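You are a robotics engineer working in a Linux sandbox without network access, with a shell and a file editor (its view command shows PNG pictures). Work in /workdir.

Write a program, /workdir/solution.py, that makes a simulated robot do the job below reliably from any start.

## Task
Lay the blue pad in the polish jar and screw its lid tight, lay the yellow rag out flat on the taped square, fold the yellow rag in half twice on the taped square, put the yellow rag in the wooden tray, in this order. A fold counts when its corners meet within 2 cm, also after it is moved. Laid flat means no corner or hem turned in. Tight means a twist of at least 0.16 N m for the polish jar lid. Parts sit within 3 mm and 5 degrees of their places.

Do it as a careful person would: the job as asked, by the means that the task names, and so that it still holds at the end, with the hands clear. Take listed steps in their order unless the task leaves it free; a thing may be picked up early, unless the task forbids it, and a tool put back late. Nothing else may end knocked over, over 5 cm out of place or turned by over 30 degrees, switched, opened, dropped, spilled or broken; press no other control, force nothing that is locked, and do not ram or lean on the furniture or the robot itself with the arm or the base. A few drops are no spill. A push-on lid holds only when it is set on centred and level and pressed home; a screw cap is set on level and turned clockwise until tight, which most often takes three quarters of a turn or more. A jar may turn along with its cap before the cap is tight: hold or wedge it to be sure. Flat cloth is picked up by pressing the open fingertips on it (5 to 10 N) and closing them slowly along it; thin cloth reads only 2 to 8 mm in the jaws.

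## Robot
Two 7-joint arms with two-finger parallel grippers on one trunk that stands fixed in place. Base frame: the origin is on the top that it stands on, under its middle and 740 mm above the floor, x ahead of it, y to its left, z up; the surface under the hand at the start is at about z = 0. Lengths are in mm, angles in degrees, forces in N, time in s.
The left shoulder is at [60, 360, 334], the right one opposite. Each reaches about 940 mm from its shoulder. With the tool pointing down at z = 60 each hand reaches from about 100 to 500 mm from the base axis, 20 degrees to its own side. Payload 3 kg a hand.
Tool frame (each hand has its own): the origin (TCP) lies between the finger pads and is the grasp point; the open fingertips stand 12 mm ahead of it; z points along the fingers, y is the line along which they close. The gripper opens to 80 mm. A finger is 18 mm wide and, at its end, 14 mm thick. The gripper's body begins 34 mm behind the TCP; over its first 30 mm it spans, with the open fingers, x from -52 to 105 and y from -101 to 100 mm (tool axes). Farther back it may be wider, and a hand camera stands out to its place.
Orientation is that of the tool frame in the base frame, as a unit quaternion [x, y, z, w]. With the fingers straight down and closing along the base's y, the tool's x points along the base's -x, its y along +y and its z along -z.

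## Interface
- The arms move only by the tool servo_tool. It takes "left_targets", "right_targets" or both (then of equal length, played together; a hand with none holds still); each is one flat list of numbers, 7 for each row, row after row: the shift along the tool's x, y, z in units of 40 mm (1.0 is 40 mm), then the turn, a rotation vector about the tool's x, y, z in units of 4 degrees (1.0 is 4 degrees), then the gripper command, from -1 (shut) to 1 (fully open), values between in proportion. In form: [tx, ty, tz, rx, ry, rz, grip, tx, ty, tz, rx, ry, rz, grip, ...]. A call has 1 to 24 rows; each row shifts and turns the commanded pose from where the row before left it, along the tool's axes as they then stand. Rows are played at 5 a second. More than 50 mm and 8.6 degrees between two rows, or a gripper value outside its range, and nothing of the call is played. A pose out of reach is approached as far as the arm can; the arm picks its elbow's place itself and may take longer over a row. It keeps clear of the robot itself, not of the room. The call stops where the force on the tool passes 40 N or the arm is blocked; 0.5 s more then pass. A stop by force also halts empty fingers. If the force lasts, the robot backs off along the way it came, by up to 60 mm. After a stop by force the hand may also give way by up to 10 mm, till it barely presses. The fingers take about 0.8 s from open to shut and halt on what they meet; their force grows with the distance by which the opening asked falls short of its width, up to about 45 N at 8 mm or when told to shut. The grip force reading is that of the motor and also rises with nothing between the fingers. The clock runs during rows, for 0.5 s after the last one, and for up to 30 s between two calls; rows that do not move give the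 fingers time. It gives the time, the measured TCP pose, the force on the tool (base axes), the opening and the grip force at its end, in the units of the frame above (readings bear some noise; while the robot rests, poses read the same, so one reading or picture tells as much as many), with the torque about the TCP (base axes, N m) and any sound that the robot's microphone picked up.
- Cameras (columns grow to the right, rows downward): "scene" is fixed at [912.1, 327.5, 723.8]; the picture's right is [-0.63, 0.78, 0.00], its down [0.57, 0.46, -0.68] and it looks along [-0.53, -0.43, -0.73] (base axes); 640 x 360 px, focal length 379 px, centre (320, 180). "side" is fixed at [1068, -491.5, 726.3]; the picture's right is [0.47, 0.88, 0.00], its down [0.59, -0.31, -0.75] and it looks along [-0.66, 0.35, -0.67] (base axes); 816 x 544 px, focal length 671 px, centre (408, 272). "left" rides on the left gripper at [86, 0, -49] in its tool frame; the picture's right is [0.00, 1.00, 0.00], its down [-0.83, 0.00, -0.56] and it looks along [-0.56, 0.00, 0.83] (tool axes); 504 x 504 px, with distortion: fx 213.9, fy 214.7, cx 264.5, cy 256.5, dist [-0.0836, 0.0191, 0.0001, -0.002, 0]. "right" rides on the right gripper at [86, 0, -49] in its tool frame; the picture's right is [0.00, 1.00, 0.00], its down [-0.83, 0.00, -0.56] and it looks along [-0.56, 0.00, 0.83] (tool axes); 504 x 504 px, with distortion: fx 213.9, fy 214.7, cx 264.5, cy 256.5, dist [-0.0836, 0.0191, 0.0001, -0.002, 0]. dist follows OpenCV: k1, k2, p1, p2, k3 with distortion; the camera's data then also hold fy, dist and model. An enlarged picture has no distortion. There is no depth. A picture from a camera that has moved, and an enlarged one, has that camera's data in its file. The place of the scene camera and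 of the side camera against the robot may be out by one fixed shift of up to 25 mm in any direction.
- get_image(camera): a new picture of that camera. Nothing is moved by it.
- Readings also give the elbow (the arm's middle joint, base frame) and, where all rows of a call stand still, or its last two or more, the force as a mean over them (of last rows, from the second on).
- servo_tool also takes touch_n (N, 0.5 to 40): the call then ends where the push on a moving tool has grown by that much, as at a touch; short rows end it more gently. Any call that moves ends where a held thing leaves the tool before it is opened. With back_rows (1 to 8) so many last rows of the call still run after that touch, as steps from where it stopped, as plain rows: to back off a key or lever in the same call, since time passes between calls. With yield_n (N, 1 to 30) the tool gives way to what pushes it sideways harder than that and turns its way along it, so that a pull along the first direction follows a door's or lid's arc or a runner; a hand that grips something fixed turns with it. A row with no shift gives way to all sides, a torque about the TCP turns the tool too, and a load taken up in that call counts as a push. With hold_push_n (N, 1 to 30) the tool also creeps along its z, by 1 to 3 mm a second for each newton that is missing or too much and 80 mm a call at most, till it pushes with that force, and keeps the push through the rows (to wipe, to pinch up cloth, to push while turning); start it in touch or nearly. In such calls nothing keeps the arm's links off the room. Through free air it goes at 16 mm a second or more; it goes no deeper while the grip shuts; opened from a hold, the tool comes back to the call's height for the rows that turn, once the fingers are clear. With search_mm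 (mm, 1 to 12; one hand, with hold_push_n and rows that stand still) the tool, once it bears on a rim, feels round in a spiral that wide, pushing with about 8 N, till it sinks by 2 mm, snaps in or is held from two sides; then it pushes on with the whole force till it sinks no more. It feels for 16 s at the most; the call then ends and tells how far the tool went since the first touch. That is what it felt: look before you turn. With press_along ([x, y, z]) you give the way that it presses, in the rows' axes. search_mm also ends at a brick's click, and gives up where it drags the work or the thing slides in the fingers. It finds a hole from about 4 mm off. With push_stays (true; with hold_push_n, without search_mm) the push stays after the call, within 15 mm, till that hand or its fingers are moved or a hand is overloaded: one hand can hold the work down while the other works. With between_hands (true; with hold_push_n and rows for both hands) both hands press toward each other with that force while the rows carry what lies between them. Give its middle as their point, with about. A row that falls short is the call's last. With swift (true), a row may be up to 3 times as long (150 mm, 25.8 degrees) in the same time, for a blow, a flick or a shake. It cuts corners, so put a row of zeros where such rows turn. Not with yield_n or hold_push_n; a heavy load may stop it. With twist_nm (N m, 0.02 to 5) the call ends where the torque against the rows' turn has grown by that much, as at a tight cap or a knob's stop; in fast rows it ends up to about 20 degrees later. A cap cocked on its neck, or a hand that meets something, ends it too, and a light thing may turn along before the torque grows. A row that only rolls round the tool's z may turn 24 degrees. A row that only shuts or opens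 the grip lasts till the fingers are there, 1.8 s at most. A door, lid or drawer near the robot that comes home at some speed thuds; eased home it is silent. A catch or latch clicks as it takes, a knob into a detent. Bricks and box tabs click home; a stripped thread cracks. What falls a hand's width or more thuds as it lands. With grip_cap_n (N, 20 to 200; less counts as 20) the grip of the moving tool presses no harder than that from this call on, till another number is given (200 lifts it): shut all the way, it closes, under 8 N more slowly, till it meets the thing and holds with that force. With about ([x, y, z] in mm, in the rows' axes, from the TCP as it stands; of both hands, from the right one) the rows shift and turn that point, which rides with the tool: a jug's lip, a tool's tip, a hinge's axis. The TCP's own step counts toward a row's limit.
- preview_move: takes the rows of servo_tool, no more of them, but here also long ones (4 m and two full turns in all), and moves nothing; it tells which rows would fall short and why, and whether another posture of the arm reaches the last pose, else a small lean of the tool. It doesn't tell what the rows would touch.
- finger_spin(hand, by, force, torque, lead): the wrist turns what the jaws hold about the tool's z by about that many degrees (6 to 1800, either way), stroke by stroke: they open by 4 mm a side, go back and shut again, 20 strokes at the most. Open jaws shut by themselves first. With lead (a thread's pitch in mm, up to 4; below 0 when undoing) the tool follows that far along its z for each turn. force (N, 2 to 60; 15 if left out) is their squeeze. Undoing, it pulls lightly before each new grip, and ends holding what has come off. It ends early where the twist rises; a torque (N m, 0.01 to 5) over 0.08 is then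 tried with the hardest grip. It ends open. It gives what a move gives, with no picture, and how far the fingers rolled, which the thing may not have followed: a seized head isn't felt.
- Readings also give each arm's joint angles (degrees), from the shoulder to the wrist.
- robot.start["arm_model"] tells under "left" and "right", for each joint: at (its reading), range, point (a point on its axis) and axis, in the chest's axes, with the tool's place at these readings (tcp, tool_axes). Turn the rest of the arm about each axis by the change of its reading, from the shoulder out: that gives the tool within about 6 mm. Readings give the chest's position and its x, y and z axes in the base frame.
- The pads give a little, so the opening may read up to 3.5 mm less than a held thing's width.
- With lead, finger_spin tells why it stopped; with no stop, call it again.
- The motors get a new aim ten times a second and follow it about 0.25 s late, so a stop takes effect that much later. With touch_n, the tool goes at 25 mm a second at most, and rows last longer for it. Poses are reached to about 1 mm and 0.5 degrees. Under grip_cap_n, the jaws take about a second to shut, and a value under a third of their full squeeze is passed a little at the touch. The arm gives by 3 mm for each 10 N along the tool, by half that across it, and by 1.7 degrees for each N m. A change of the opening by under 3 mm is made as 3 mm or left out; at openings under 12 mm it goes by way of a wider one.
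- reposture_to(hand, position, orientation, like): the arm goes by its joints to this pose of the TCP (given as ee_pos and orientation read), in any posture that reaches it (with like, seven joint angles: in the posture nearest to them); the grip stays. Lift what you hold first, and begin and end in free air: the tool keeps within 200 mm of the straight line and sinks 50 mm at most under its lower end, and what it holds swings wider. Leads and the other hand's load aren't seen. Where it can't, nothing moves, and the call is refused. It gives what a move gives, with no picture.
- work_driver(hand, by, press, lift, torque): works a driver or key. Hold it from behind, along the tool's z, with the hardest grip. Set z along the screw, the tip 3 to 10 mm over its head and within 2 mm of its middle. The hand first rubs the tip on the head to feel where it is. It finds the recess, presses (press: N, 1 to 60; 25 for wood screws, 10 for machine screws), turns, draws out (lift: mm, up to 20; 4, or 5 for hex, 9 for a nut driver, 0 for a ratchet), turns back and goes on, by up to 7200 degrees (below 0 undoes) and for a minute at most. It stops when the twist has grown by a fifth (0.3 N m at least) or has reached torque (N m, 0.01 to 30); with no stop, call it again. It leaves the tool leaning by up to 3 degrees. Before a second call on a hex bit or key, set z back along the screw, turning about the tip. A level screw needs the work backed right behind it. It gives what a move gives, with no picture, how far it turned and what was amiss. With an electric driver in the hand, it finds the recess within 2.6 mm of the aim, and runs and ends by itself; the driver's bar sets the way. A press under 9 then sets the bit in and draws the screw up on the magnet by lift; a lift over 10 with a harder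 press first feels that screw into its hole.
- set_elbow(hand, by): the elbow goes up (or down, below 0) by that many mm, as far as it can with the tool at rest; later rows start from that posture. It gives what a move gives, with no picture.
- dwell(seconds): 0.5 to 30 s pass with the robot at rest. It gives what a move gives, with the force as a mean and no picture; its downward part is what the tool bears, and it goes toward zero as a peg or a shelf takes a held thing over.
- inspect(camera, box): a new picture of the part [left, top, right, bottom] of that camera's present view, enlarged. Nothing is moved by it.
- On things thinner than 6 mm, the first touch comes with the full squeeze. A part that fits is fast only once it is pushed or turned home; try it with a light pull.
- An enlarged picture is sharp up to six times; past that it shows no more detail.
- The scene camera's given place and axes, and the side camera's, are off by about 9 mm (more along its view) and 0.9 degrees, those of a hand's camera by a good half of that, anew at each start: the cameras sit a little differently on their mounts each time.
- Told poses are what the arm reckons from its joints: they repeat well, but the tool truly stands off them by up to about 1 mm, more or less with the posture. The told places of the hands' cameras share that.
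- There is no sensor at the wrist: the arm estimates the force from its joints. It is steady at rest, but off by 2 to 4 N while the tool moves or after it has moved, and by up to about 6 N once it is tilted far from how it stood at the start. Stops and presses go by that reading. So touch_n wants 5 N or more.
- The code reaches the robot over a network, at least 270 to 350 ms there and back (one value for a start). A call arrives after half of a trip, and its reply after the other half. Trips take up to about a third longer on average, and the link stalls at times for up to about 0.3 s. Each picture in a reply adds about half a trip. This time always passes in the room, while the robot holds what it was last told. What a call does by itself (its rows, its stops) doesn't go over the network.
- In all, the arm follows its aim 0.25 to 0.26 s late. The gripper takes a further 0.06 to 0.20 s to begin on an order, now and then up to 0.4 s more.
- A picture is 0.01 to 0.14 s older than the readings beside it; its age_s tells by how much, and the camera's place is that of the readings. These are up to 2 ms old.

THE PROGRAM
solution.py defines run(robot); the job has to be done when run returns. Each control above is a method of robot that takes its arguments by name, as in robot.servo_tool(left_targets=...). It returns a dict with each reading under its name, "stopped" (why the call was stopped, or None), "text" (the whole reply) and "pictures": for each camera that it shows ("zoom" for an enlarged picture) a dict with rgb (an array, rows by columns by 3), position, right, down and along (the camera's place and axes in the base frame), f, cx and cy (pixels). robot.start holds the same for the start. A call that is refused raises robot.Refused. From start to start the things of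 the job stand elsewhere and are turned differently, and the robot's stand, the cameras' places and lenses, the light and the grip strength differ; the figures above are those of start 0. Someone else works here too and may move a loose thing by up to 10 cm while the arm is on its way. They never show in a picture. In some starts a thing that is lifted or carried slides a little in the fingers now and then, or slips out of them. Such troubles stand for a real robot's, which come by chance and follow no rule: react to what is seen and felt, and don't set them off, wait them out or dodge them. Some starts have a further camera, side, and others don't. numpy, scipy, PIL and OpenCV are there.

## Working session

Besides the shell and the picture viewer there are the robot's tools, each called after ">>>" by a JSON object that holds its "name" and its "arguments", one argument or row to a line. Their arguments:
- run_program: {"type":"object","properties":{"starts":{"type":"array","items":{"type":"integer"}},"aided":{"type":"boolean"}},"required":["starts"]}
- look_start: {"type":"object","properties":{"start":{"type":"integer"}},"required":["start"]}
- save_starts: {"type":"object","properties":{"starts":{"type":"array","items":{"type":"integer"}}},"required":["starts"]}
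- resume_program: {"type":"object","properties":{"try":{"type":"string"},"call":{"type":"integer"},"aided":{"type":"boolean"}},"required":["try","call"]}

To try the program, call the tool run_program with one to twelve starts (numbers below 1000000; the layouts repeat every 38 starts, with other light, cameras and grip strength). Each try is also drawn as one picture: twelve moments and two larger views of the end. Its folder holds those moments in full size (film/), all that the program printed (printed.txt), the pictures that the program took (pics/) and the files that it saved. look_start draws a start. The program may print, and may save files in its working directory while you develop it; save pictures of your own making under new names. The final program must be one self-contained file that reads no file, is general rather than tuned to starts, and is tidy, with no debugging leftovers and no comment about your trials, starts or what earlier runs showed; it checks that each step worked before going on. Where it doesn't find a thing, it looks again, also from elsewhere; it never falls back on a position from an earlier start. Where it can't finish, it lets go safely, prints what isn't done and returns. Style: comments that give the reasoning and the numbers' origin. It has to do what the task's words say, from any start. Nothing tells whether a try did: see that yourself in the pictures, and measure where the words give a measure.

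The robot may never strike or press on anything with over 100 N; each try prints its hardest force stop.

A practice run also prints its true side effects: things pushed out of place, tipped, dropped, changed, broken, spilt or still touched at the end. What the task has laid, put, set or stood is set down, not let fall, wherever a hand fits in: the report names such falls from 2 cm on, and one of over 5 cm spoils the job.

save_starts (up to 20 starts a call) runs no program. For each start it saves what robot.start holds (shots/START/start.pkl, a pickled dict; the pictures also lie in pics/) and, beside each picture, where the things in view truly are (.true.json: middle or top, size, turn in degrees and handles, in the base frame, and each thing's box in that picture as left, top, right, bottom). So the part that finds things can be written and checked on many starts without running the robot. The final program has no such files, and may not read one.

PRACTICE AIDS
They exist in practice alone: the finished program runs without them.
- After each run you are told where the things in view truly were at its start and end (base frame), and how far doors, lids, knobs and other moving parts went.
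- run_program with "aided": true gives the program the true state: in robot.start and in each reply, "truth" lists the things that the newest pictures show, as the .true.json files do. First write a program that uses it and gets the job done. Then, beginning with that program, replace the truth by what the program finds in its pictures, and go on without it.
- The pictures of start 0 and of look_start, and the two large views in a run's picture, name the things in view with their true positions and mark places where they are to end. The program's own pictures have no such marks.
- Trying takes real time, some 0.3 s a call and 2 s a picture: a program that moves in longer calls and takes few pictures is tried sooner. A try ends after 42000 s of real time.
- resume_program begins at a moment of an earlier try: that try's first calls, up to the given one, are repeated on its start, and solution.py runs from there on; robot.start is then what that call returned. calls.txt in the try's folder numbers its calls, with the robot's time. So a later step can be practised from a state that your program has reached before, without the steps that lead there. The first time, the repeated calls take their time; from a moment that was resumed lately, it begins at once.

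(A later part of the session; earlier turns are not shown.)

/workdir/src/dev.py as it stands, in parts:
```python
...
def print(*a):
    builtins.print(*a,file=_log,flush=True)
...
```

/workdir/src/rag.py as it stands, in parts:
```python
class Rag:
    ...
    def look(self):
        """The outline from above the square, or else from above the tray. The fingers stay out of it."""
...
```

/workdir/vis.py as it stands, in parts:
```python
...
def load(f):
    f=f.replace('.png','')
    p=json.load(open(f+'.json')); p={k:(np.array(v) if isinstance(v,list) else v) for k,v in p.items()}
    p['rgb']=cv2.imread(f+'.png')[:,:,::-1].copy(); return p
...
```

```bash
cd /workdir; diff old/src40/rag.py src/rag.py; cat src/m31.py | head -12; ls runs/041_start38; cat runs/041_start38/log.txt | head -40; nproc
```

```text
22,23c22
<         for self.tries in range(VAR.get("tries", 20)):
<             if self.rig.now["time"] > VAR["tmax"]: return  #dev
---
>         for self.tries in range(VAR.get("tries", 40)):
24a24
>             if self.rig.now["time"] > VAR["tmax"]: return  #dev
26c26,27
<             if outline.misfit(size) < min(8 + stalls, 14) and np.abs(outline.corners).max() < 212 and not forced(self):
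---
>             half = outline.misfit(self.size / [1, 2]) if self.folds in (0, 1) else np.inf
>             if outline.misfit(size) < min(7 + stalls, 12) and np.abs(outline.corners).max() < 212 and not forced(self):
29c30
<             elif self.folds in (0, 1) and outline.misfit(self.size / [1, 2]) < 12:
---
>             elif half < 7.5 and not VAR.get("unfold"):
32c33
<             elif self.folds in (1, 2) and outline.misfit(self.size / 2) < 12 and not ruin(self):
---
>             elif self.folds in (1, 2) and outline.misfit(self.size / 2 + 3) < 10 and not ruin(self):
37,38c38,39
<                 # Two grips would hold the layers of a fold together, and so they do wherever
<                 # spreading has gained nothing twice.
---
>                 # Grips on its tips would hold the layers of a fold together, and so they do
>                 # wherever spreading has gained nothing three times.
41c42,43
<                 grips = None if folded or (stalls > 1 and outline.area < 95e3) else self.best_grips(outline)
---
>                 stuck = folded or (stalls > 2 and outline.area < 95e3)
>                 grips = self.flap_grips(outline) if half < 50 else None if stuck else self.best_grips(outline)
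43c45
<                 if grips:
---
>                 if grips and self.can_spread(grips):
124,131c126,141
<     def can_pinch(self, hand, xy):
<         """Within reach, on the bench (it ends 230 mm ahead), and clear of the jar and the tray's rim."""
<         return (self.rig.reaches(hand, xy) and xy[0] < 218 and length(xy - self.jar[:2]) > 140
<                 and abs(self.tray.inset(xy)) > 38)
< 
<     def wear(self, xy):
<         """A corner that was just in the jaws is often curled, so another one is better."""
<         return VAR["wear"] * any(length(xy - place) < 70 for place in self.handled)
---
>     def can_pinch(self, hand, xy, yaw, opening):
>         """Within reach, on the bench (it ends 230 mm ahead), with the gripper's body clear of the
>         jar, and the fingers, which flare out by 30 mm, clear of the tray's rim."""
>         fingers = self.tray.inset(xy + np.outer([-1, 1], heading(yaw + 90)) * (opening / 2 + 30))
>         return (self.rig.reaches(hand, xy) and abs(yaw - YAW_MIDDLE[hand]) < 160 and xy[0] < 218
>                 and length(xy - self.jar[:2]) > 140 and (fingers.min() > 20 or max(*fingers, self.tray.inset(xy)) < -12))
> 
>     def can_spread(self, grips):
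>         """The hands work side by side, or the left one before or behind the right one."""
>         apart = grips["left"][0] - grips["right"][0]
>         return (length(apart) > 190 and apart[1] > (-50 if abs(apart[0]) > 250 else 140)
>                 and all(self.can_pinch(hand, *grip) and self.tray.inset(grip[0]) < 0 for hand, grip in grips.items()))
> 
>     def doubt(self, tip):
>         """Against a tip's being a clean corner: a blunt angle, or having just been in the jaws."""
>         return max(tip.angle - 100, 0) + VAR["wear"] * any(length(tip.place - place) < 70 for place in self.handled)
134c144,145
<         """Grips for both hands on the two tips that most likely are corners, best of all neighbouring ones."""
---
>         """Grips for both hands on the two tips that most likely are neighbouring corners: sharp
>         ones, a side's length apart, with a straight edge between them."""
136d146
<         print("  tips", *[lst([*t[0], bearing(t[1]), t[2]]) for t in outline.tips()])  #dev
138,153c148,155
<             grips = {hand: (tip + 12 * inward, wrap(bearing(inward), YAW_MIDDLE[hand]), VAR["w0"])
<                      for hand, (tip, inward, _) in zip(HANDS, (left, right))}
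<             apart, span = grips["left"][0] - grips["right"][0], length(left[0] - right[0])
<             # The hands work side by side, or the left one behind the right one.
<             if (length(apart) < 190 or apart[1] < (-50 if abs(apart[0]) > 250 else 140)
<                     or not all(self.can_pinch(hand, xy) and self.tray.inset(xy) < 0 and abs(yaw - YAW_MIDDLE[hand]) < 160
<                                for hand, (xy, yaw, _) in grips.items())):
<                 continue
<             cost = sum(max(angle, 90) + self.wear(tip) for tip, _, angle in (left, right)) - 0.4 * min(span, max(RAG_SIDES))
<             if (outline.centre - left[0]) @ across(right[0] - left[0]) < 0:
<                 cost += 20 + outline.area / 1e3  # the rag would be turned over, which rolls the held hem up
<             if span > max(RAG_SIDES) + 15:
<                 cost += 40 + outline.area / 1e3  # a diagonal: of use only on a narrow heap
<             elif np.abs(outline.edge(left[0], right[0])[1]).max() < 20:
<                 cost -= 25  # a straight edge runs between them
<             if cost < best[0]:
---
>             grips = {hand: (tip.place + 12 * tip.inward, wrap(bearing(tip.inward), YAW_MIDDLE[hand]), VAR["w0"])
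>                      for hand, tip in zip(HANDS, (left, right))}
>             span, bent = length(left.place - right.place), np.abs(outline.edge(left.place, right.place)[1]).max()
>             cost = (self.doubt(left) + self.doubt(right) + 1.5 * min(bent, 20)
>                     + 0.3 * max(min(RAG_SIDES) - span, 0) + 80 * (span > max(RAG_SIDES) + 15))
>             if (outline.centre - left.place) @ across(right.place - left.place) < 0:
>                 cost += VAR["over"]  # the rag would be turned over, which may roll the held hem up
>             if cost < best[0] and self.can_spread(grips):
154a157
>         print("  cost %.0f" % min(best[0], 999))  #dev
156a160,165
>     def flap_grips(self, outline):
>         """Grips on the upper layer of a rag folded once, well inside its loose hem."""
>         hem, inward = outline.middle(2, VAR["fi"])
>         along = across(inward) * (outline.sides[2] / 2 - VAR["fi"] - 4)
>         return {"left": (hem + along, bearing(inward) - VAR["fy"], 44), "right": (hem - along, bearing(inward) + VAR["fy"], 44)}
> 
165c174
<         half = min(length(apart) / 2 - 5, 205)
---
>         half = min(length(apart) / 2 - 5, 188)
168,169c177,178
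<         def leg(x, z, lean=0, pitch=0, **options):
<             return dict({hand: (np.array([x, side * half, z]), turn((0, 1, 0), -lean) @ down(yaws[hand], pitch))
---
>         def leg(x, z, lean=0, pitch=0, slack=0, **options):
>             return dict({hand: (np.array([x, side * (half - slack), z]), turn((0, 1, 0), -lean) @ down(yaws[hand], pitch))
176,180c185,188
<         for limit in (188, 212):
<             if lifted and self.holds(*HANDS) and half < limit:
<                 step, half = max((limit - half) / 23, 2), limit
<                 if not rig.follow([leg(120, 370, step=step)], touch_n=8):
<                     break
---
>         while lifted and self.holds(*HANDS) and half < 198:
>             half = min(half + 46, 198)
>             if not rig.follow([leg(120, 370, step=2)], touch_n=8):
>                 break
185,189c193,198
<         half = length(rig.pos("left") - rig.pos("right")) / 2 - VAR["slack"]
<         # Taut, the grips on a short side are up to 335 mm apart and those on a long one 345 or more.
<         hanging = RAG_SIDES[int(340 < 2 * (half + VAR["slack"]) < 400)]
<         snap(self, "hang")  #dev
<         zr, pitch, mode = VAR["lay"][self.tries % len(VAR["lay"])]
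---
>         # Taut, the grips on a short side are up to 338 mm apart, those on a long one up to 385;
>         # from grips that are farther apart the rag hangs doubled.
>         taut = length(rig.pos("left") - rig.pos("right"))
>         hanging = RAG_SIDES[0] if taut < 340 else RAG_SIDES[1] if taut < 390 else 280
>         half = min(taut / 2 - 3, 188)
>         zr, slack = VAR["lay"][self.tries % len(VAR["lay"])]
192,200c201,203
<                     leg(160, low - 10, step=25), leg(end + 22, zr + 20, 0, pitch, step=30), leg(end, zr, 0, pitch, step=10)])
<         print("  taut", note, "> %.1f %.1f" % (rig.width("left"), rig.width("right")), "lay", zr, pitch, mode)  #dev
<         snap(self, "down")  #dev
<         self.handled = [rig.aim[hand][0][:2] for hand in HANDS]
<         rig.follow([dict({hand: (None, None, 60) for hand in HANDS}, rest=2)])
<         snap(self, "open")  #dev
<         if mode:
<             rig.follow([dict({hand: (rig.aim[hand][0] - at(35 * heading(yaws[hand]), -10),) for hand in HANDS}, step=12)])
<         rig.follow([{hand: (rig.aim[hand][0] + 90 * UP,) for hand in HANDS}])
---
>                     leg(160, low - 10, step=25), leg(end + 22, zr + 20, 0, 28, slack, step=30), leg(end, zr, 0, 28, slack, step=10)])
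>         print("  taut", note, "> %.1f %.1f" % (rig.width("left"), rig.width("right")), "lay", zr, slack)  #dev
>         self.let_go(*HANDS)
205,206c208,210
<         tips = sorted(outline.tips(), key=lambda tip: tip[0].sum() if folded else max(tip[2], 90) + self.wear(tip[0]))
<         for xy, inward in [(tip + 36 * inward, inward) for tip, inward, _ in tips] + [(outline.centre, (1, 0))]:
---
>         tips = sorted(outline.tips(), key=lambda tip: tip.place.sum() if folded else self.doubt(tip))
>         places = [(tip.place + inset * tip.inward, tip.inward) for inset in (36, 70) for tip in tips]
>         for xy, inward in places + [(outline.centre, (1, 0))]:
208c212,213
<                 if self.can_pinch(hand, xy):
---
>                 yaw = wrap(2 * bearing(inward), 2 * YAW_MIDDLE[hand]) / 2
>                 if self.can_pinch(hand, xy, yaw, 44):
210d214
<                     yaw = wrap(2 * bearing(inward), 2 * YAW_MIDDLE[hand]) / 2
213c217
<                     if self.pick({hand: (xy, yaw, 44)}, 13 + 2 * (self.tray.inset(xy) > 0) + TRAY_FLOOR * (self.tray.inset(xy) > 0)):
---
>                     if self.pick({hand: (xy, yaw, 44)}, 13 + (2 + TRAY_FLOOR) * (self.tray.inset(xy) > 0)):
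215,216c219
<                     self.let_go(hand)
<                     break
---
>                     return self.let_go(hand)
237c240
<         grips = {hand: (xy, bearing(inward), VAR["w1"])
---
>         grips = {hand: (xy, bearing(inward), VAR["w1"][self.tries % len(VAR["w1"])])
240a244
>         print("  w1", grips["left"][2])  #dev
314,330c318,325
<         for n, (zt, zm, dm, v) in enumerate(VAR["trials"]):
<             if n:
<                 rig.follow([leg(end - 30, 90, step=20), leg(end - 70, 150, step=25), leg(end - 70, 250, step=25),
<                             dict(right=(np.array([-80.0, 30, 230]), down(90)), step=30, rest=3),
<                             dict(right=(np.array([-130.0, 30, 185]),), step=45), dict(right=(np.array([-60.0, 30, 135]),), step=45),
<                             dict(right=(at(start, 30),), step=20)])
<                 print("   back", quick(self, 0))
<                 inward = np.array([-1.0, 0])
<             curve = np.array([start, start + heading(-60) * 100, tray - way * 280, tray - way * 150])
<             tail, legs = start + inward * 130, []
<             for s in np.linspace(0, 1, 17)[1:]:
<                 xy = np.array([(1 - s) ** 3, 3 * s * (1 - s) ** 2, 3 * s * s * (1 - s), s ** 3]) @ curve
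<                 tail = xy - unit(xy - tail) * 130
<                 legs.append(dict(right=(at(xy, 30 + (80 - 30) * max(0, 2 * s - 1)), down(bearing(xy - tail) + 90))))
<             rig.follow(legs)
<             rig.follow([leg(-72, zt, step=18), leg(dm - short, zm, step=v), leg(end - 12, 44, step=v), leg(end, 32, step=8)])
<             print("   trial", zt, zm, dm, v, "w%.1f" % rig.width("right"), quick(self, yaw - 90))
---
>         curve = np.array([start, start + heading(-60) * 100, tray - way * 280, tray - way * 150])
>         tail, legs = start + inward * 130, []
>         for s in np.linspace(0, 1, 17)[1:]:
>             xy = np.array([(1 - s) ** 3, 3 * s * (1 - s) ** 2, 3 * s * s * (1 - s), s ** 3]) @ curve
>             tail = xy - unit(xy - tail) * 130
>             legs.append(dict(right=(at(xy, 30 + 50 * max(0, 2 * s - 1)), down(bearing(xy - tail) + 90))))
>         rig.follow(legs)
>         rig.follow([leg(-72, 102, step=18), leg(24 - short, 107, step=24), leg(end - 12, 44, step=24), leg(end, 32, step=8)])
STARTS=[38,39,40,41,42,45,46,47,49,51,64,70]
def snap(job,tag):
    g=job.rig; r=g.robot; n=len([f for f in os.listdir('.') if f.startswith('snap')]); P=[]
    for h in HANDS: P.append(cv2.resize(np.asarray(r.get_image(camera=h)['pictures'][h]['rgb'],'u1')[130:480,90:440],(350,350)))
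    c=(g.pos('left')+g.pos('right'))/2; t=None
    for cam in ('side','scene'):
        if cam not in r.start['pictures']: continue
        v=View(r.start['pictures'][cam],None,g.frame); px=v.project(c-20*UP); w=250*v.focal[0]/length(c-v.pos)
        H,W=v.rgb.shape[:2]; box=[int(x) for x in np.clip([px[0]-w,px[1]-w*.62,px[0]+w,px[1]+w*.62],0,[W-1,H-1]*2)]
        try:
            rep=r.inspect(camera=cam,box=box); t=t or rag(rep); P.append(cv2.resize(np.asarray(rep['pictures']['zoom']['rgb'],'u1'),(560,350),interpolation=cv2.INTER_AREA))
        except Exception as x: print(x)
calls.txt
film
film.png
log.txt
look00_look.pkl
look01_look.pkl
look02_look.pkl
look03_look.pkl
look04_look.pkl
look05_look.pkl
look06_look.pkl
look07_look.pkl
look08_look.pkl
look09_look.pkl
look10_look.pkl
look11_look.pkl
pics
printed.txt
solution.py
VAR w1=(38,) roll=0 fi=28 fy=45 over=4 w0=58 z0=12.8 z1=12.7 wear=14 again=0 lay=[(66, 4), (66, 8), (50, 6)] tries=30 tmax=480 unfold=1
SEEN t28 [222,110,242,123] s59 A33.6 | C [[99,-28],[66,53],[16,97],[-146,-87]] top 62 0.29
  cost 71
  grips [3,95,-165] [-136,-75,51]
   pinch z12.8 w3.2 w0.0
   pinch z12.1 w2.8
  taut 277 F3 w3.2 2.8 > 3.0 2.8 lay 66 4
    repost l [24,-31,-13,153,-8,57,-42] [12,-30,-1,153,0,57,-49]
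SEEN t89 [364,326,366,327] s9 A119.6 | F [367,325,365,332] z[1,1,8,8] mid[-19,-21] top 13 0.96
  cost 10
  grips [-198,-161,42] [144,-182,128]
    cut 96 reach left hand out of reach, approached as far as the arm can: row 15 (row 15: the arm would meet the other arm; short by 11.0 mm and 2.0 degrees) [58,40,15,94,-12,47,119]
    cut 97 reach left hand out of reach, approached as far as the arm can: row 1 (row 1: the arm would meet the other arm; short by 33.0 mm and 0.0 degrees) [58,40,15,94,-13,47,118]
    cut 106 reach left hand out of reach, approached as far as the arm can: row 16 (row 16: the arm would meet the other arm; short by 11.0 mm and 1.0 degrees) [61,41,11,93,-10,48,118]
SEEN t113 [365,327,365,326] s9 A119.8 | F [367,325,365,332] z[1,1,8,8] mid[-19,-21] top 13 0.96
  cost 26
  grips [160,124,-135] [-186,144,-47]
   pinch z12.8 w1.8 w2.0
  taut 369 F6 w1.8 2.0 > 1.8 2.0 lay 50 6
    repost l [39,-34,-28,153,-18,60,-34] [12,-30,-1,153,0,57,-49]
    repost r [63,10,-20,104,-18,88,-42] [23,10,23,105,-23,89,-38]
SEEN t157 [331,369,335,369] s4 A123.6 | F [335,373,336,377] z[1,1,3,1] mid[-3,3] top 7 1.00
   pinch z12.7 w2.6 w3.2
  w1 38
SEEN t195 [336,186,333,187] s2 A62.7 | H far[-1,-2] near[1,-3] top 14
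  grips [-136,-61,45] [133,-59,135]
   pinch z12.8 w2.4 w0.6
   pinch z12.1 w2.4
    cut 238 reach left hand out of reach, approached as far as the arm can: row 5 (row 5: the arm would meet the other arm; short by 11.0 mm and 1.0 degrees) righ [36,26,15,120,-5,62,9] [9,5,13,153,-16,48,-10]
  taut 261 F6 w2.4 2.2 > 2.4 2.0 lay 66 8
    repost l [-2,-30,13,153,8,57,-56] [12,-30,-1,153,0,57,-49]
SEEN t246 [368,331,370,327] s7 A121.8 | F [377,329,370,334] z[1,1,1,1] mid[-15,-15] top 7 0.99
  cost 19
  grips [177,121,-145] [-170,159,-52]
   pinch z12.8 w1.6 w10.6
  taut 338 F1 w1.6 0.0 LOST
  trail w1.6
    repost l [31,-32,-20,153,-12,58,-40] [12,-30,-1,153,0,57,-49]
    repost r [58,9,-13,105,-19,88,-41] [23,10,23,105,-23,89,-38]
SEEN t293 [386,10,335,153] s72 A41.4 | C [[72,64],[-254,105],[85,78],[56,88]] top 42 0.34
2
```

```bash
cd /workdir; cat t_fold.py; python t_fold.py 037 038 039 2>&1 | cut -c1-200
```

```text
import re,glob,sys
for f in sorted(sum((glob.glob(f'runs/{r}_start*/log.txt') for r in sys.argv[1:]),[])):
    T=open(f).read(); L=[l for l in T.split('\n') if l.startswith('SEEN')]; w=re.search(r'w1=(\S+)',T); ro=re.search(r'roll=(\S+)',T); sh=re.search(r' sh=(\S+)',T)
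    for i,l in enumerate(L):
        if i and '| H' in l and '| F' in L[i-1]:
            a=re.match(r'SEEN \S+ (\S+) (s\d+) \S+ \| F \S+ (z\S+) \S+ top (\d+)',L[i-1]); b=re.match(r'SEEN \S+ (\S+) (s\d+) \S+ \| H (.*)',l)
            q=re.match(r'SEEN \S+ (\S+) (s\d+) \S+ \| Q .*(max \d+)',L[i+1]) if i+1<len(L) else None
            if a and b: print(f[5:8],f[14:-8],'w'+(w[1] if w else ''),'r'+(ro[1] if ro else ''),sh[1] if sh else '',*a.groups(),'>',*b.groups(),*(('>',*q.groups()) if q else ()))
038 40 w62 r0  [371,333,372,334] s3 z[1,1,1,1] 6 > [372,167,370,167] s4 far[-3,-1] near[-3,-5] top 14 > [194,167,192,173] s5 max 14
038 42 w54 r0  [369,333,373,336] s3 z[3,1,1,3] 4 > [375,168,371,171] s3 far[-1,-4] near[-1,-3] top 11 > [192,170,188,169] s3 max 13
038 45 w54 r30  [371,333,373,333] s3 z[1,1,2,1] 5 > [372,168,370,170] s3 far[-1,-5] near[-1,-2] top 13 > [193,168,191,169] s3 max 17
038 47 w62 r30  [368,332,374,338] s3 z[9,1,19,7] 19 > [372,166,372,172] s3 far[-2,-4] near[-20,-20] top 13 > [192,167,190,170] s3 max 18
038 51 w54 r30  [366,330,369,336] s5 z[1,1,1,2] 5 > [372,167,368,171] s6 far[3,-5] near[4,2] top 11 > [192,168,192,170] s2 max 11
038 64 w62 r0  [372,332,374,336] s4 z[1,3,1,2] 9 > [370,169,372,153] s13 far[0,-38] near[-2,-6] top 27
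038 70 w62 r30  [334,371,337,371] s6 z[5,9,6,4] 9 > [335,187,336,188] s3 far[2,-6] near[0,-2] top 10 > [171,185,171,190] s2 max 14
039 38 w54 r0  [374,331,373,333] s5 z[1,1,6,4] 7 > [370,167,369,166] s4 far[1,-7] near[1,-4] top 14 > [193,168,190,169] s2 max 14
039 39 w54 r30  [338,364,328,375] s7 z[1,1,4,1] 12 > [337,187,332,188] s3 far[0,-7] near[0,-4] top 9
039 41 w62 r30  [330,371,336,371] s5 z[1,1,10,1] 10 > [335,188,336,188] s4 far[-8,-4] near[-3,-1] top 14 > [170,185,170,188] s3 max 14
039 46 w62 r0  [368,328,370,333] s5 z[3,2,2,2] 10 > [368,170,376,163] s8 far[-7,2] near[-8,30] top 17 > [183,169,188,170] s6 max 23
039 47 w62 r30  [370,333,374,333] s7 z[15,3,12,1] 15 > [374,168,394,165] s19 far[-35,-12] near[-29,34] top 21
039 49 w54 r0  [370,334,372,336] s4 z[1,1,1,1] 6 > [373,169,372,168] s4 far[1,-2] near[1,-3] top 13 > [192,168,192,169] s2 max 16
039 51 w54 r30  [366,329,372,336] s4 z[1,1,7,2] 10 > [371,166,369,169] s4 far[2,-4] near[1,-6] top 15
```

```bash
cd /workdir; ls runs/041_start38/pics | head -20; ls runs/041_start38/pics | wc -l; ls runs/041_start38/film; head -c 600 runs/041_start38/pics/001*.json; echo; head -20 runs/041_start38/calls.txt | cut -c1-200; cat runs/041_start38/printed.txt; df -h . | tail -1
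```

```text
000_left.json
000_left.png
000_right.json
000_right.png
000_scene.json
000_scene.png
000_side.json
000_side.png
002_left.json
002_left.png
003_right.json
003_right.png
006_left.json
006_left.png
007_right.json
007_right.png
009_left.json
009_left.png
010_right.json
010_right.png
46
00_0s.png
01_28s.png
02_62s.png
03_90s.png
04_113s.png
05_148s.png
06_180s.png
07_225s.png
08_269s.png
09_344s.png
10_412s.png
11_505s.png

1 1.9 s servo_tool
2 2.1 s get_image
3 2.6 s get_image
4 5.8 s servo_tool
5 6.1 s get_image
6 6.6 s get_image
7 9.6 s servo_tool
8 9.9 s get_image
9 10.3 s get_image
10 11.8 s servo_tool
11 15.6 s reposture_to
12 16.6 s servo_tool
13 20.5 s reposture_to
14 24.0 s servo_tool
15 24.3 s get_image
16 28.1 s servo_tool
17 28.5 s get_image
18 31.9 s servo_tool
19 35.6 s servo_tool
20 37.6 s servo_tool
/dev/vda        252G  5.1G   77G   7% /head: cannot open 'runs/041_start38/pics/001*.json' for reading: No such file or directory
```

```bash
cd /workdir; for r in 035 036 037 038 039; do for f in runs/${r}_start*/log.txt; do v=$(grep -o -E ' (bc|bh|sh)=[-0-9]+' $f | tr -d '\n'); grep -E '^SEEN.*\| Q|^  G ' $f | cut -c1-130 | sed "s|^|${f:5:3} ${f:14:2} $v |"; done; done | sed -E 's/SEEN t[0-9]+ //; s/ A[0-9.]+ \| Q//' | head -70
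```

```text
035 0/    G wc3.4 | seed w3.4 31/31 f-10 n6 sk5 | guide 65/62 f-9 n8 sk3 | w4.2 87/84 f-8 n7 sk-4
035 1/    G wc6.4 | seed w6.4 25/26 f-8 n3 sk0 | guide 55/54 f-7 n4 sk0 | w4.8 82/80 f-6 n4 sk-3
035 12    G wc56.0 | seed w32.0 -1/-3 f-6 n4 sk-1 | guide -1/-3 f-6 n4 sk-1 | w32.0 -1/-3 f-6 n4 sk-1
035 2/    G wc3.1 | seed w3.1 28/28 f-5 n1 sk2 | guide 60/59 f-4 n1 sk1 | w5.5 80/77 f-3 n2 sk-1
035 3/    G wc3.3 | seed w3.3 26/28 f-10 n4 sk3 | guide 65/64 f-9 n6 sk1 | w4.5 84/84 f-9 n5 sk-5
035 4/    G wc3.4 | seed w3.4 31/28 f-5 n4 sk-2 | guide 69/66 f-5 n4 sk-3 | w4.8 82/79 f-5 n4 sk-3
035 5/    G wc3.6 | seed w3.6 31/32 f-6 n1 sk1 | guide 71/70 f-5 n2 sk0 | w5.3 83/81 f-5 n3 sk-2
035 6/    G wc2.8 | seed w2.8 28/27 f-10 n7 sk8 | guide 61/58 f-10 n9 sk5 | w4.3 85/83 f-9 n7 sk-3
035 8/    G wc0.0 | seed w0.0 0/0 f-7 n3 sk-10 | guide 0/0 f-7 n3 sk-10 | w0.0 0/0 f-7 n3 sk-10
035 9/    G wc5.9 | seed w5.9 24/23 f-8 n5 sk6 | guide 57/55 f-8 n6 sk3 | w4.4 81/80 f-7 n4 sk-1
037 45  sh=-3 bc=-3 bh=-3   G w3.5 5.0 f-5 n3 sk-1
037 46  sh=-5 bc=-3 bh=-3   G w6.3 5.0 f-6 n4 sk0
037 46  sh=-5 bc=-3 bh=-3 [188,162,189,172] b[3,1,2,4] u[6,0,-8,-4] v[-10,0,-8,-9] max 14 z[1,3,5,6] top 19
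037 46  sh=-5 bc=-3 bh=-3 [167,188,169,189] b[5,6,5,4] u[4,0,-6,-5] v[-8,0,-5,-5] max 10 z[7,9,11,13] top 24
037 49  sh=-3 bc=-3 bh=1   G w3.0 4.6 f9 n-1 sk2
037 49  sh=-3 bc=-3 bh=1 [168,187,165,191] b[3,3,4,4] u[17,0,-3,-3] v[-1,0,1,-3] max 21 z[1,2,3,8] top 19
037 49  sh=-3 bc=-3 bh=1 [187,166,191,166] b[4,3,4,4] u[6,0,-3,-3] v[3,0,-2,-3] max 12 z[7,9,10,14] top 25
037 51  sh=-3 bc=-3 bh=1   G w6.2 4.4 f-10 n8 sk-8
037 51  sh=-3 bc=-3 bh=1 [191,156,182,169] b[14,10,4,4] u[11,0,-6,5] v[-14,0,-8,-22] max 22 z[1,3,4,1] top 31
037 51  sh=-3 bc=-3 bh=1 [164,187,171,193] b[3,4,5,4] u[8,0,-2,0] v[-10,0,-8,-13] max 13 z[7,8,11,10] top 28
037 70  sh=-5 bc=-3 bh=1   G w3.1 4.7 f11 n1 sk2
037 70  sh=-5 bc=-3 bh=1 [165,183,165,188] b[2,3,3,3] u[20,0,-1,1] v[-3,0,-1,-1] max 21 z[1,1,2,6] top 20
037 70  sh=-5 bc=-3 bh=1 [184,169,193,167] b[3,3,5,2] u[10,0,-2,0] v[3,0,1,-1] max 12 z[7,8,9,13] top 24
038 40    G w4.2 5.7 f3 n-1 sk-1
038 40  [194,167,192,173] s5 u[12,0,-2,0] v[-4,0,-2,-7] max 14 z[1,1,5,6] top 28
038 40  [173,193,169,192] s2 u[7,0,1,1] v[-3,0,-3,-5] max 8 z[7,7,11,13] top 24
038 40  [166,68,171,57] s7 u[-3,0,-3,-5] v[-7,0,-1,-1] max 8 z[7,7,11,13] top 24
038 40  [174,197,170,200] s1 u[-3,0,-3,-5] v[-7,0,-1,-1] max 8 z[7,7,11,13] top 24
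038 42    G w3.4 5.5 f1 n0 sk1
038 42  [192,170,188,169] s3 u[8,0,-5,-3] v[-7,0,-5,-9] max 13 z[1,2,4,6] top 19
038 42  [173,196,168,192] s3 u[2,0,-4,-2] v[-5,0,-6,-8] max 10 z[7,8,10,14] top 24
038 42  [169,51,173,27] s6 u[-5,0,-6,-8] v[-2,0,4,3] max 10 z[7,8,10,14] top 24
038 42  [174,195,170,202] s4 u[-5,0,-6,-8] v[-2,0,4,3] max 10 z[7,8,10,14] top 24
038 45    G w4.9 4.3 f4 n0 sk2
038 45  [193,168,191,169] s3 u[13,0,-3,1] v[-11,0,-5,-8] max 17 z[1,2,3,5] top 20
038 45  [170,195,168,187] s9 u[2,0,-3,74] v[-6,0,-7,-12] max 77 z[7,8,9,18] top 47
038 45  [163,61,168,32] s5 u[-6,0,-7,-16] v[-2,0,3,-73] max 77 z[7,8,9,18] top 47
038 45  [172,200,169,191] s13 u[-6,0,-7,-16] v[-2,0,3,-73] max 77 z[7,8,9,18] top 47
038 47    G w4.8 4.6 f2 n-14 sk6
038 47  [192,167,190,170] s3 u[9,0,-5,-3] v[-7,0,-5,-7] max 18 z[1,1,1,15] top 19
038 47  [175,190,169,192] s13 u[0,0,11,72] v[-5,0,-5,-13] max 74 z[7,9,8,21] top 42
038 47  [161,65,170,57] s18 u[-5,0,-5,-13] v[0,0,-11,-72] max 74 z[7,9,8,21] top 42
038 47  [177,197,167,195] s8 u[-5,0,-5,-13] v[0,0,-11,-72] max 74 z[7,9,8,21] top 42
038 51    G w5.7 5.7 f0 n4 sk-1
038 51  [192,168,192,170] s2 u[8,0,-2,2] v[-6,0,-8,-3] max 11 z[1,3,7,8] top 18
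038 51  [174,191,166,192] s4 u[1,0,-3,1] v[-4,0,-9,-5] max 10 z[7,8,13,14] top 24
038 51  [162,58,174,27] s5 u[-4,0,-8,-5] v[0,0,4,0] max 10 z[7,8,13,14] top 24
038 51  [175,194,166,197] s6 u[-4,0,-8,-5] v[0,0,4,0] max 10 z[7,8,13,14] top 24
038 70    G w5.0 6.2 f-2 n2 sk2
038 70  [171,185,171,190] s2 u[4,0,-4,-4] v[-4,0,-2,0] max 14 z[1,5,7,13] top 16
038 70  [189,174,190,170] s4 u[3,0,-2,-3] v[-6,0,-5,-1] max 13 z[7,11,13,19] top 23
038 70  [185,41,188,16] s4 u[-6,0,-5,-1] v[-2,0,3,3] max 13 z[7,11,13,19] top 23
038 70  [190,174,191,176] s3 u[-6,0,-5,-1] v[-2,0,3,3] max 13 z[7,11,13,19] top 23
039 38    G w6.2 5.0 f2 n4 sk2
039 38  [193,168,190,169] s2 u[13,0,-1,3] v[-7,0,-6,-10] max 14 z[1,1,2,7] top 18
039 38  [177,191,171,195] s5 u[11,0,0,1] v[3,0,5,7] max 11 z[7,7,9,12] top 24
039 39    G w3.1 5.1 f2 n2 sk-1
039 41    G w5.5 4.8 f8 n0 sk0
039 41  [170,185,170,188] s3 u[10,0,-4,-3] v[-2,0,2,1] max 14 z[3,1,1,6] top 18
039 41  [201,178,177,169] s14 u[18,0,-1,15] v[21,0,-4,-26] max 47 z[7,7,8,8] top 34
039 46    G w2.0 4.0 f9 n-3 sk25
039 46  [183,169,188,170] s6 u[18,0,-3,-1] v[10,0,-1,20] max 23 z[1,1,2,7] top 36
039 49    G w3.7 5.3 f-1 n3 sk5
039 49  [192,168,192,169] s2 u[12,0,-3,1] v[-9,0,-4,-7] max 16 z[2,2,7,7] top 20
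039 49  [175,192,174,193] s5 u[5,0,-2,-4] v[-2,0,4,7] max 12 z[7,7,8,10] top 25
039 51    G w4.2 5.7 f-2 n2 sk-3
```

```bash
cd /workdir; cat > t_mid.py <<'E'
import sys,glob,pickle,numpy as np
for run in sys.argv[1:]:
  for d in sorted(glob.glob(f'runs/{run}_start*')):
    out=[]
    for f in sorted(glob.glob(d+'/look*look.pkl')):
        D=pickle.load(open(f,'rb')); C=D['C']
        if C is not None and D['t']['lies_open']>.985:
            e=C[0]-C[1]; out.append('%d,%d m[%d,%d] a%d'%(*np.abs(C[:,:2]).max(0),*C.mean(0)[:2],(np.degrees(np.arctan2(e[1],e[0]))+45)%90-45))
    print(d[5:],' | '.join(out))
E
python t_mid.py 040 041; python - <<'E'
import json
T=json.load(open('/workdir/shots/0/pics/000_scene.true.json'))
print(json.dumps(T)[:2500])
E
```

```text
040_start38 189,204 m[14,16] a-2 | 209,224 m[8,-36] a-5
040_start39 185,193 m[17,3] a0 | 201,184 m[11,-11] a-1
040_start40 
040_start41 
040_start42 204,200 m[8,-19] a-3
040_start45 195,215 m[0,-34] a-4
040_start46 173,197 m[5,6] a0
040_start47 177,197 m[2,2] a2
040_start49 213,223 m[-32,19] a6
040_start51 176,204 m[5,10] a1 | 204,187 m[11,-12] a-1
040_start64 193,175 m[5,7] a0
040_start70 
041_start38 171,192 m[-3,2] a0 | 218,200 m[-15,-15] a-7
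041_start39 204,192 m[-4,9] a5 | 186,209 m[-14,-12] a0 | 174,205 m[3,-9] a-2
041_start40 224,199 m[-48,6] a2 | 224,199 m[-48,6] a2
041_start41 175,197 m[9,5] a0 | 203,183 m[15,10] a0
041_start42 180,210 m[4,9] a3 | 209,190 m[11,-12] a-3
041_start45 183,196 m[14,4] a0 | 208,168 m[18,0] a0
041_start46 182,192 m[13,1] a0 | 186,205 m[-8,5] a3
041_start47 207,184 m[5,7] a5 | 195,224 m[-9,-17] a-7 | 199,177 m[9,4] a0 | 184,206 m[5,-5] a-3
041_start49 
041_start51 212,189 m[20,-19] a-1 | 181,194 m[11,3] a0
041_start64 206,180 m[6,6] a5 | 170,197 m[2,2] a0 | 180,200 m[4,-5] a-2
041_start70 
{"time_s": 0.0, "things": [{"name": "polish jar", "centre": [467.0, 188.0, 38.0], "size": [52.0, 52.0, 51.0], "yaw": 161.0, "tilt": 0, "foot_top_z": [12.0, 63.0], "box": [385, 229, 412, 261]}, {"name": "blue polish pad", "centre": [542.0, 163.0, 20.0], "size": [34.0, 33.0, 16.0], "yaw": 161.0, "tilt": 0, "foot_top_z": [12.0, 28.0], "box": [359, 257, 376, 275]}, {"name": "polish jar lid", "centre": [649.0, 168.0, 16.0], "size": [54.0, 54.0, 14.0], "yaw": 90.0, "tilt": 20, "foot_top_z": [-4.0, 36.0], "box": [324, 291, 352, 320]}, {"name": "yellow rag", "centre": [472.0, -135.0, 19.0], "corners": [[549.0, -74.0, 19.0], [348.0, -94.0, 1.0], [334.0, -226.0, 2.0], [575.0, -198.0, 15.0]], "top_z": 62.0, "own_corners": [[579.0, -167.0, 1.0], [546.0, -86.0, 1.0], [496.0, -42.0, 24.0], [334.0, -226.0, 2.0]], "lies_open": 0.29, "box": [240, 143, 330, 212]}, {"name": "taped square", "top": [480.0, -140.0, 0.0], "size": [416.0, 408.0], "yaw": 90.0}, {"name": "wooden tray", "top": [545.0, -499.0, 6.0], "size": [224.0, 224.0], "yaw": 83.0}, {"name": "polish board", "centre": [542.0, 163.0, 6.0], "size": [230.0, 80.0, 12.0], "yaw": 161.0, "tilt": 0, "foot_top_z": [0.0, 12.0], "box": [311, 237, 420, 303]}, {"name":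 "wooden tray", "centre": [545.0, -499.0, 20.0], "size": [240.0, 240.0, 40.0], "yaw": 83.0, "tilt": 0, "foot_top_z": [0.0, 40.0], "box": [115, 95, 237, 182]}]}
```

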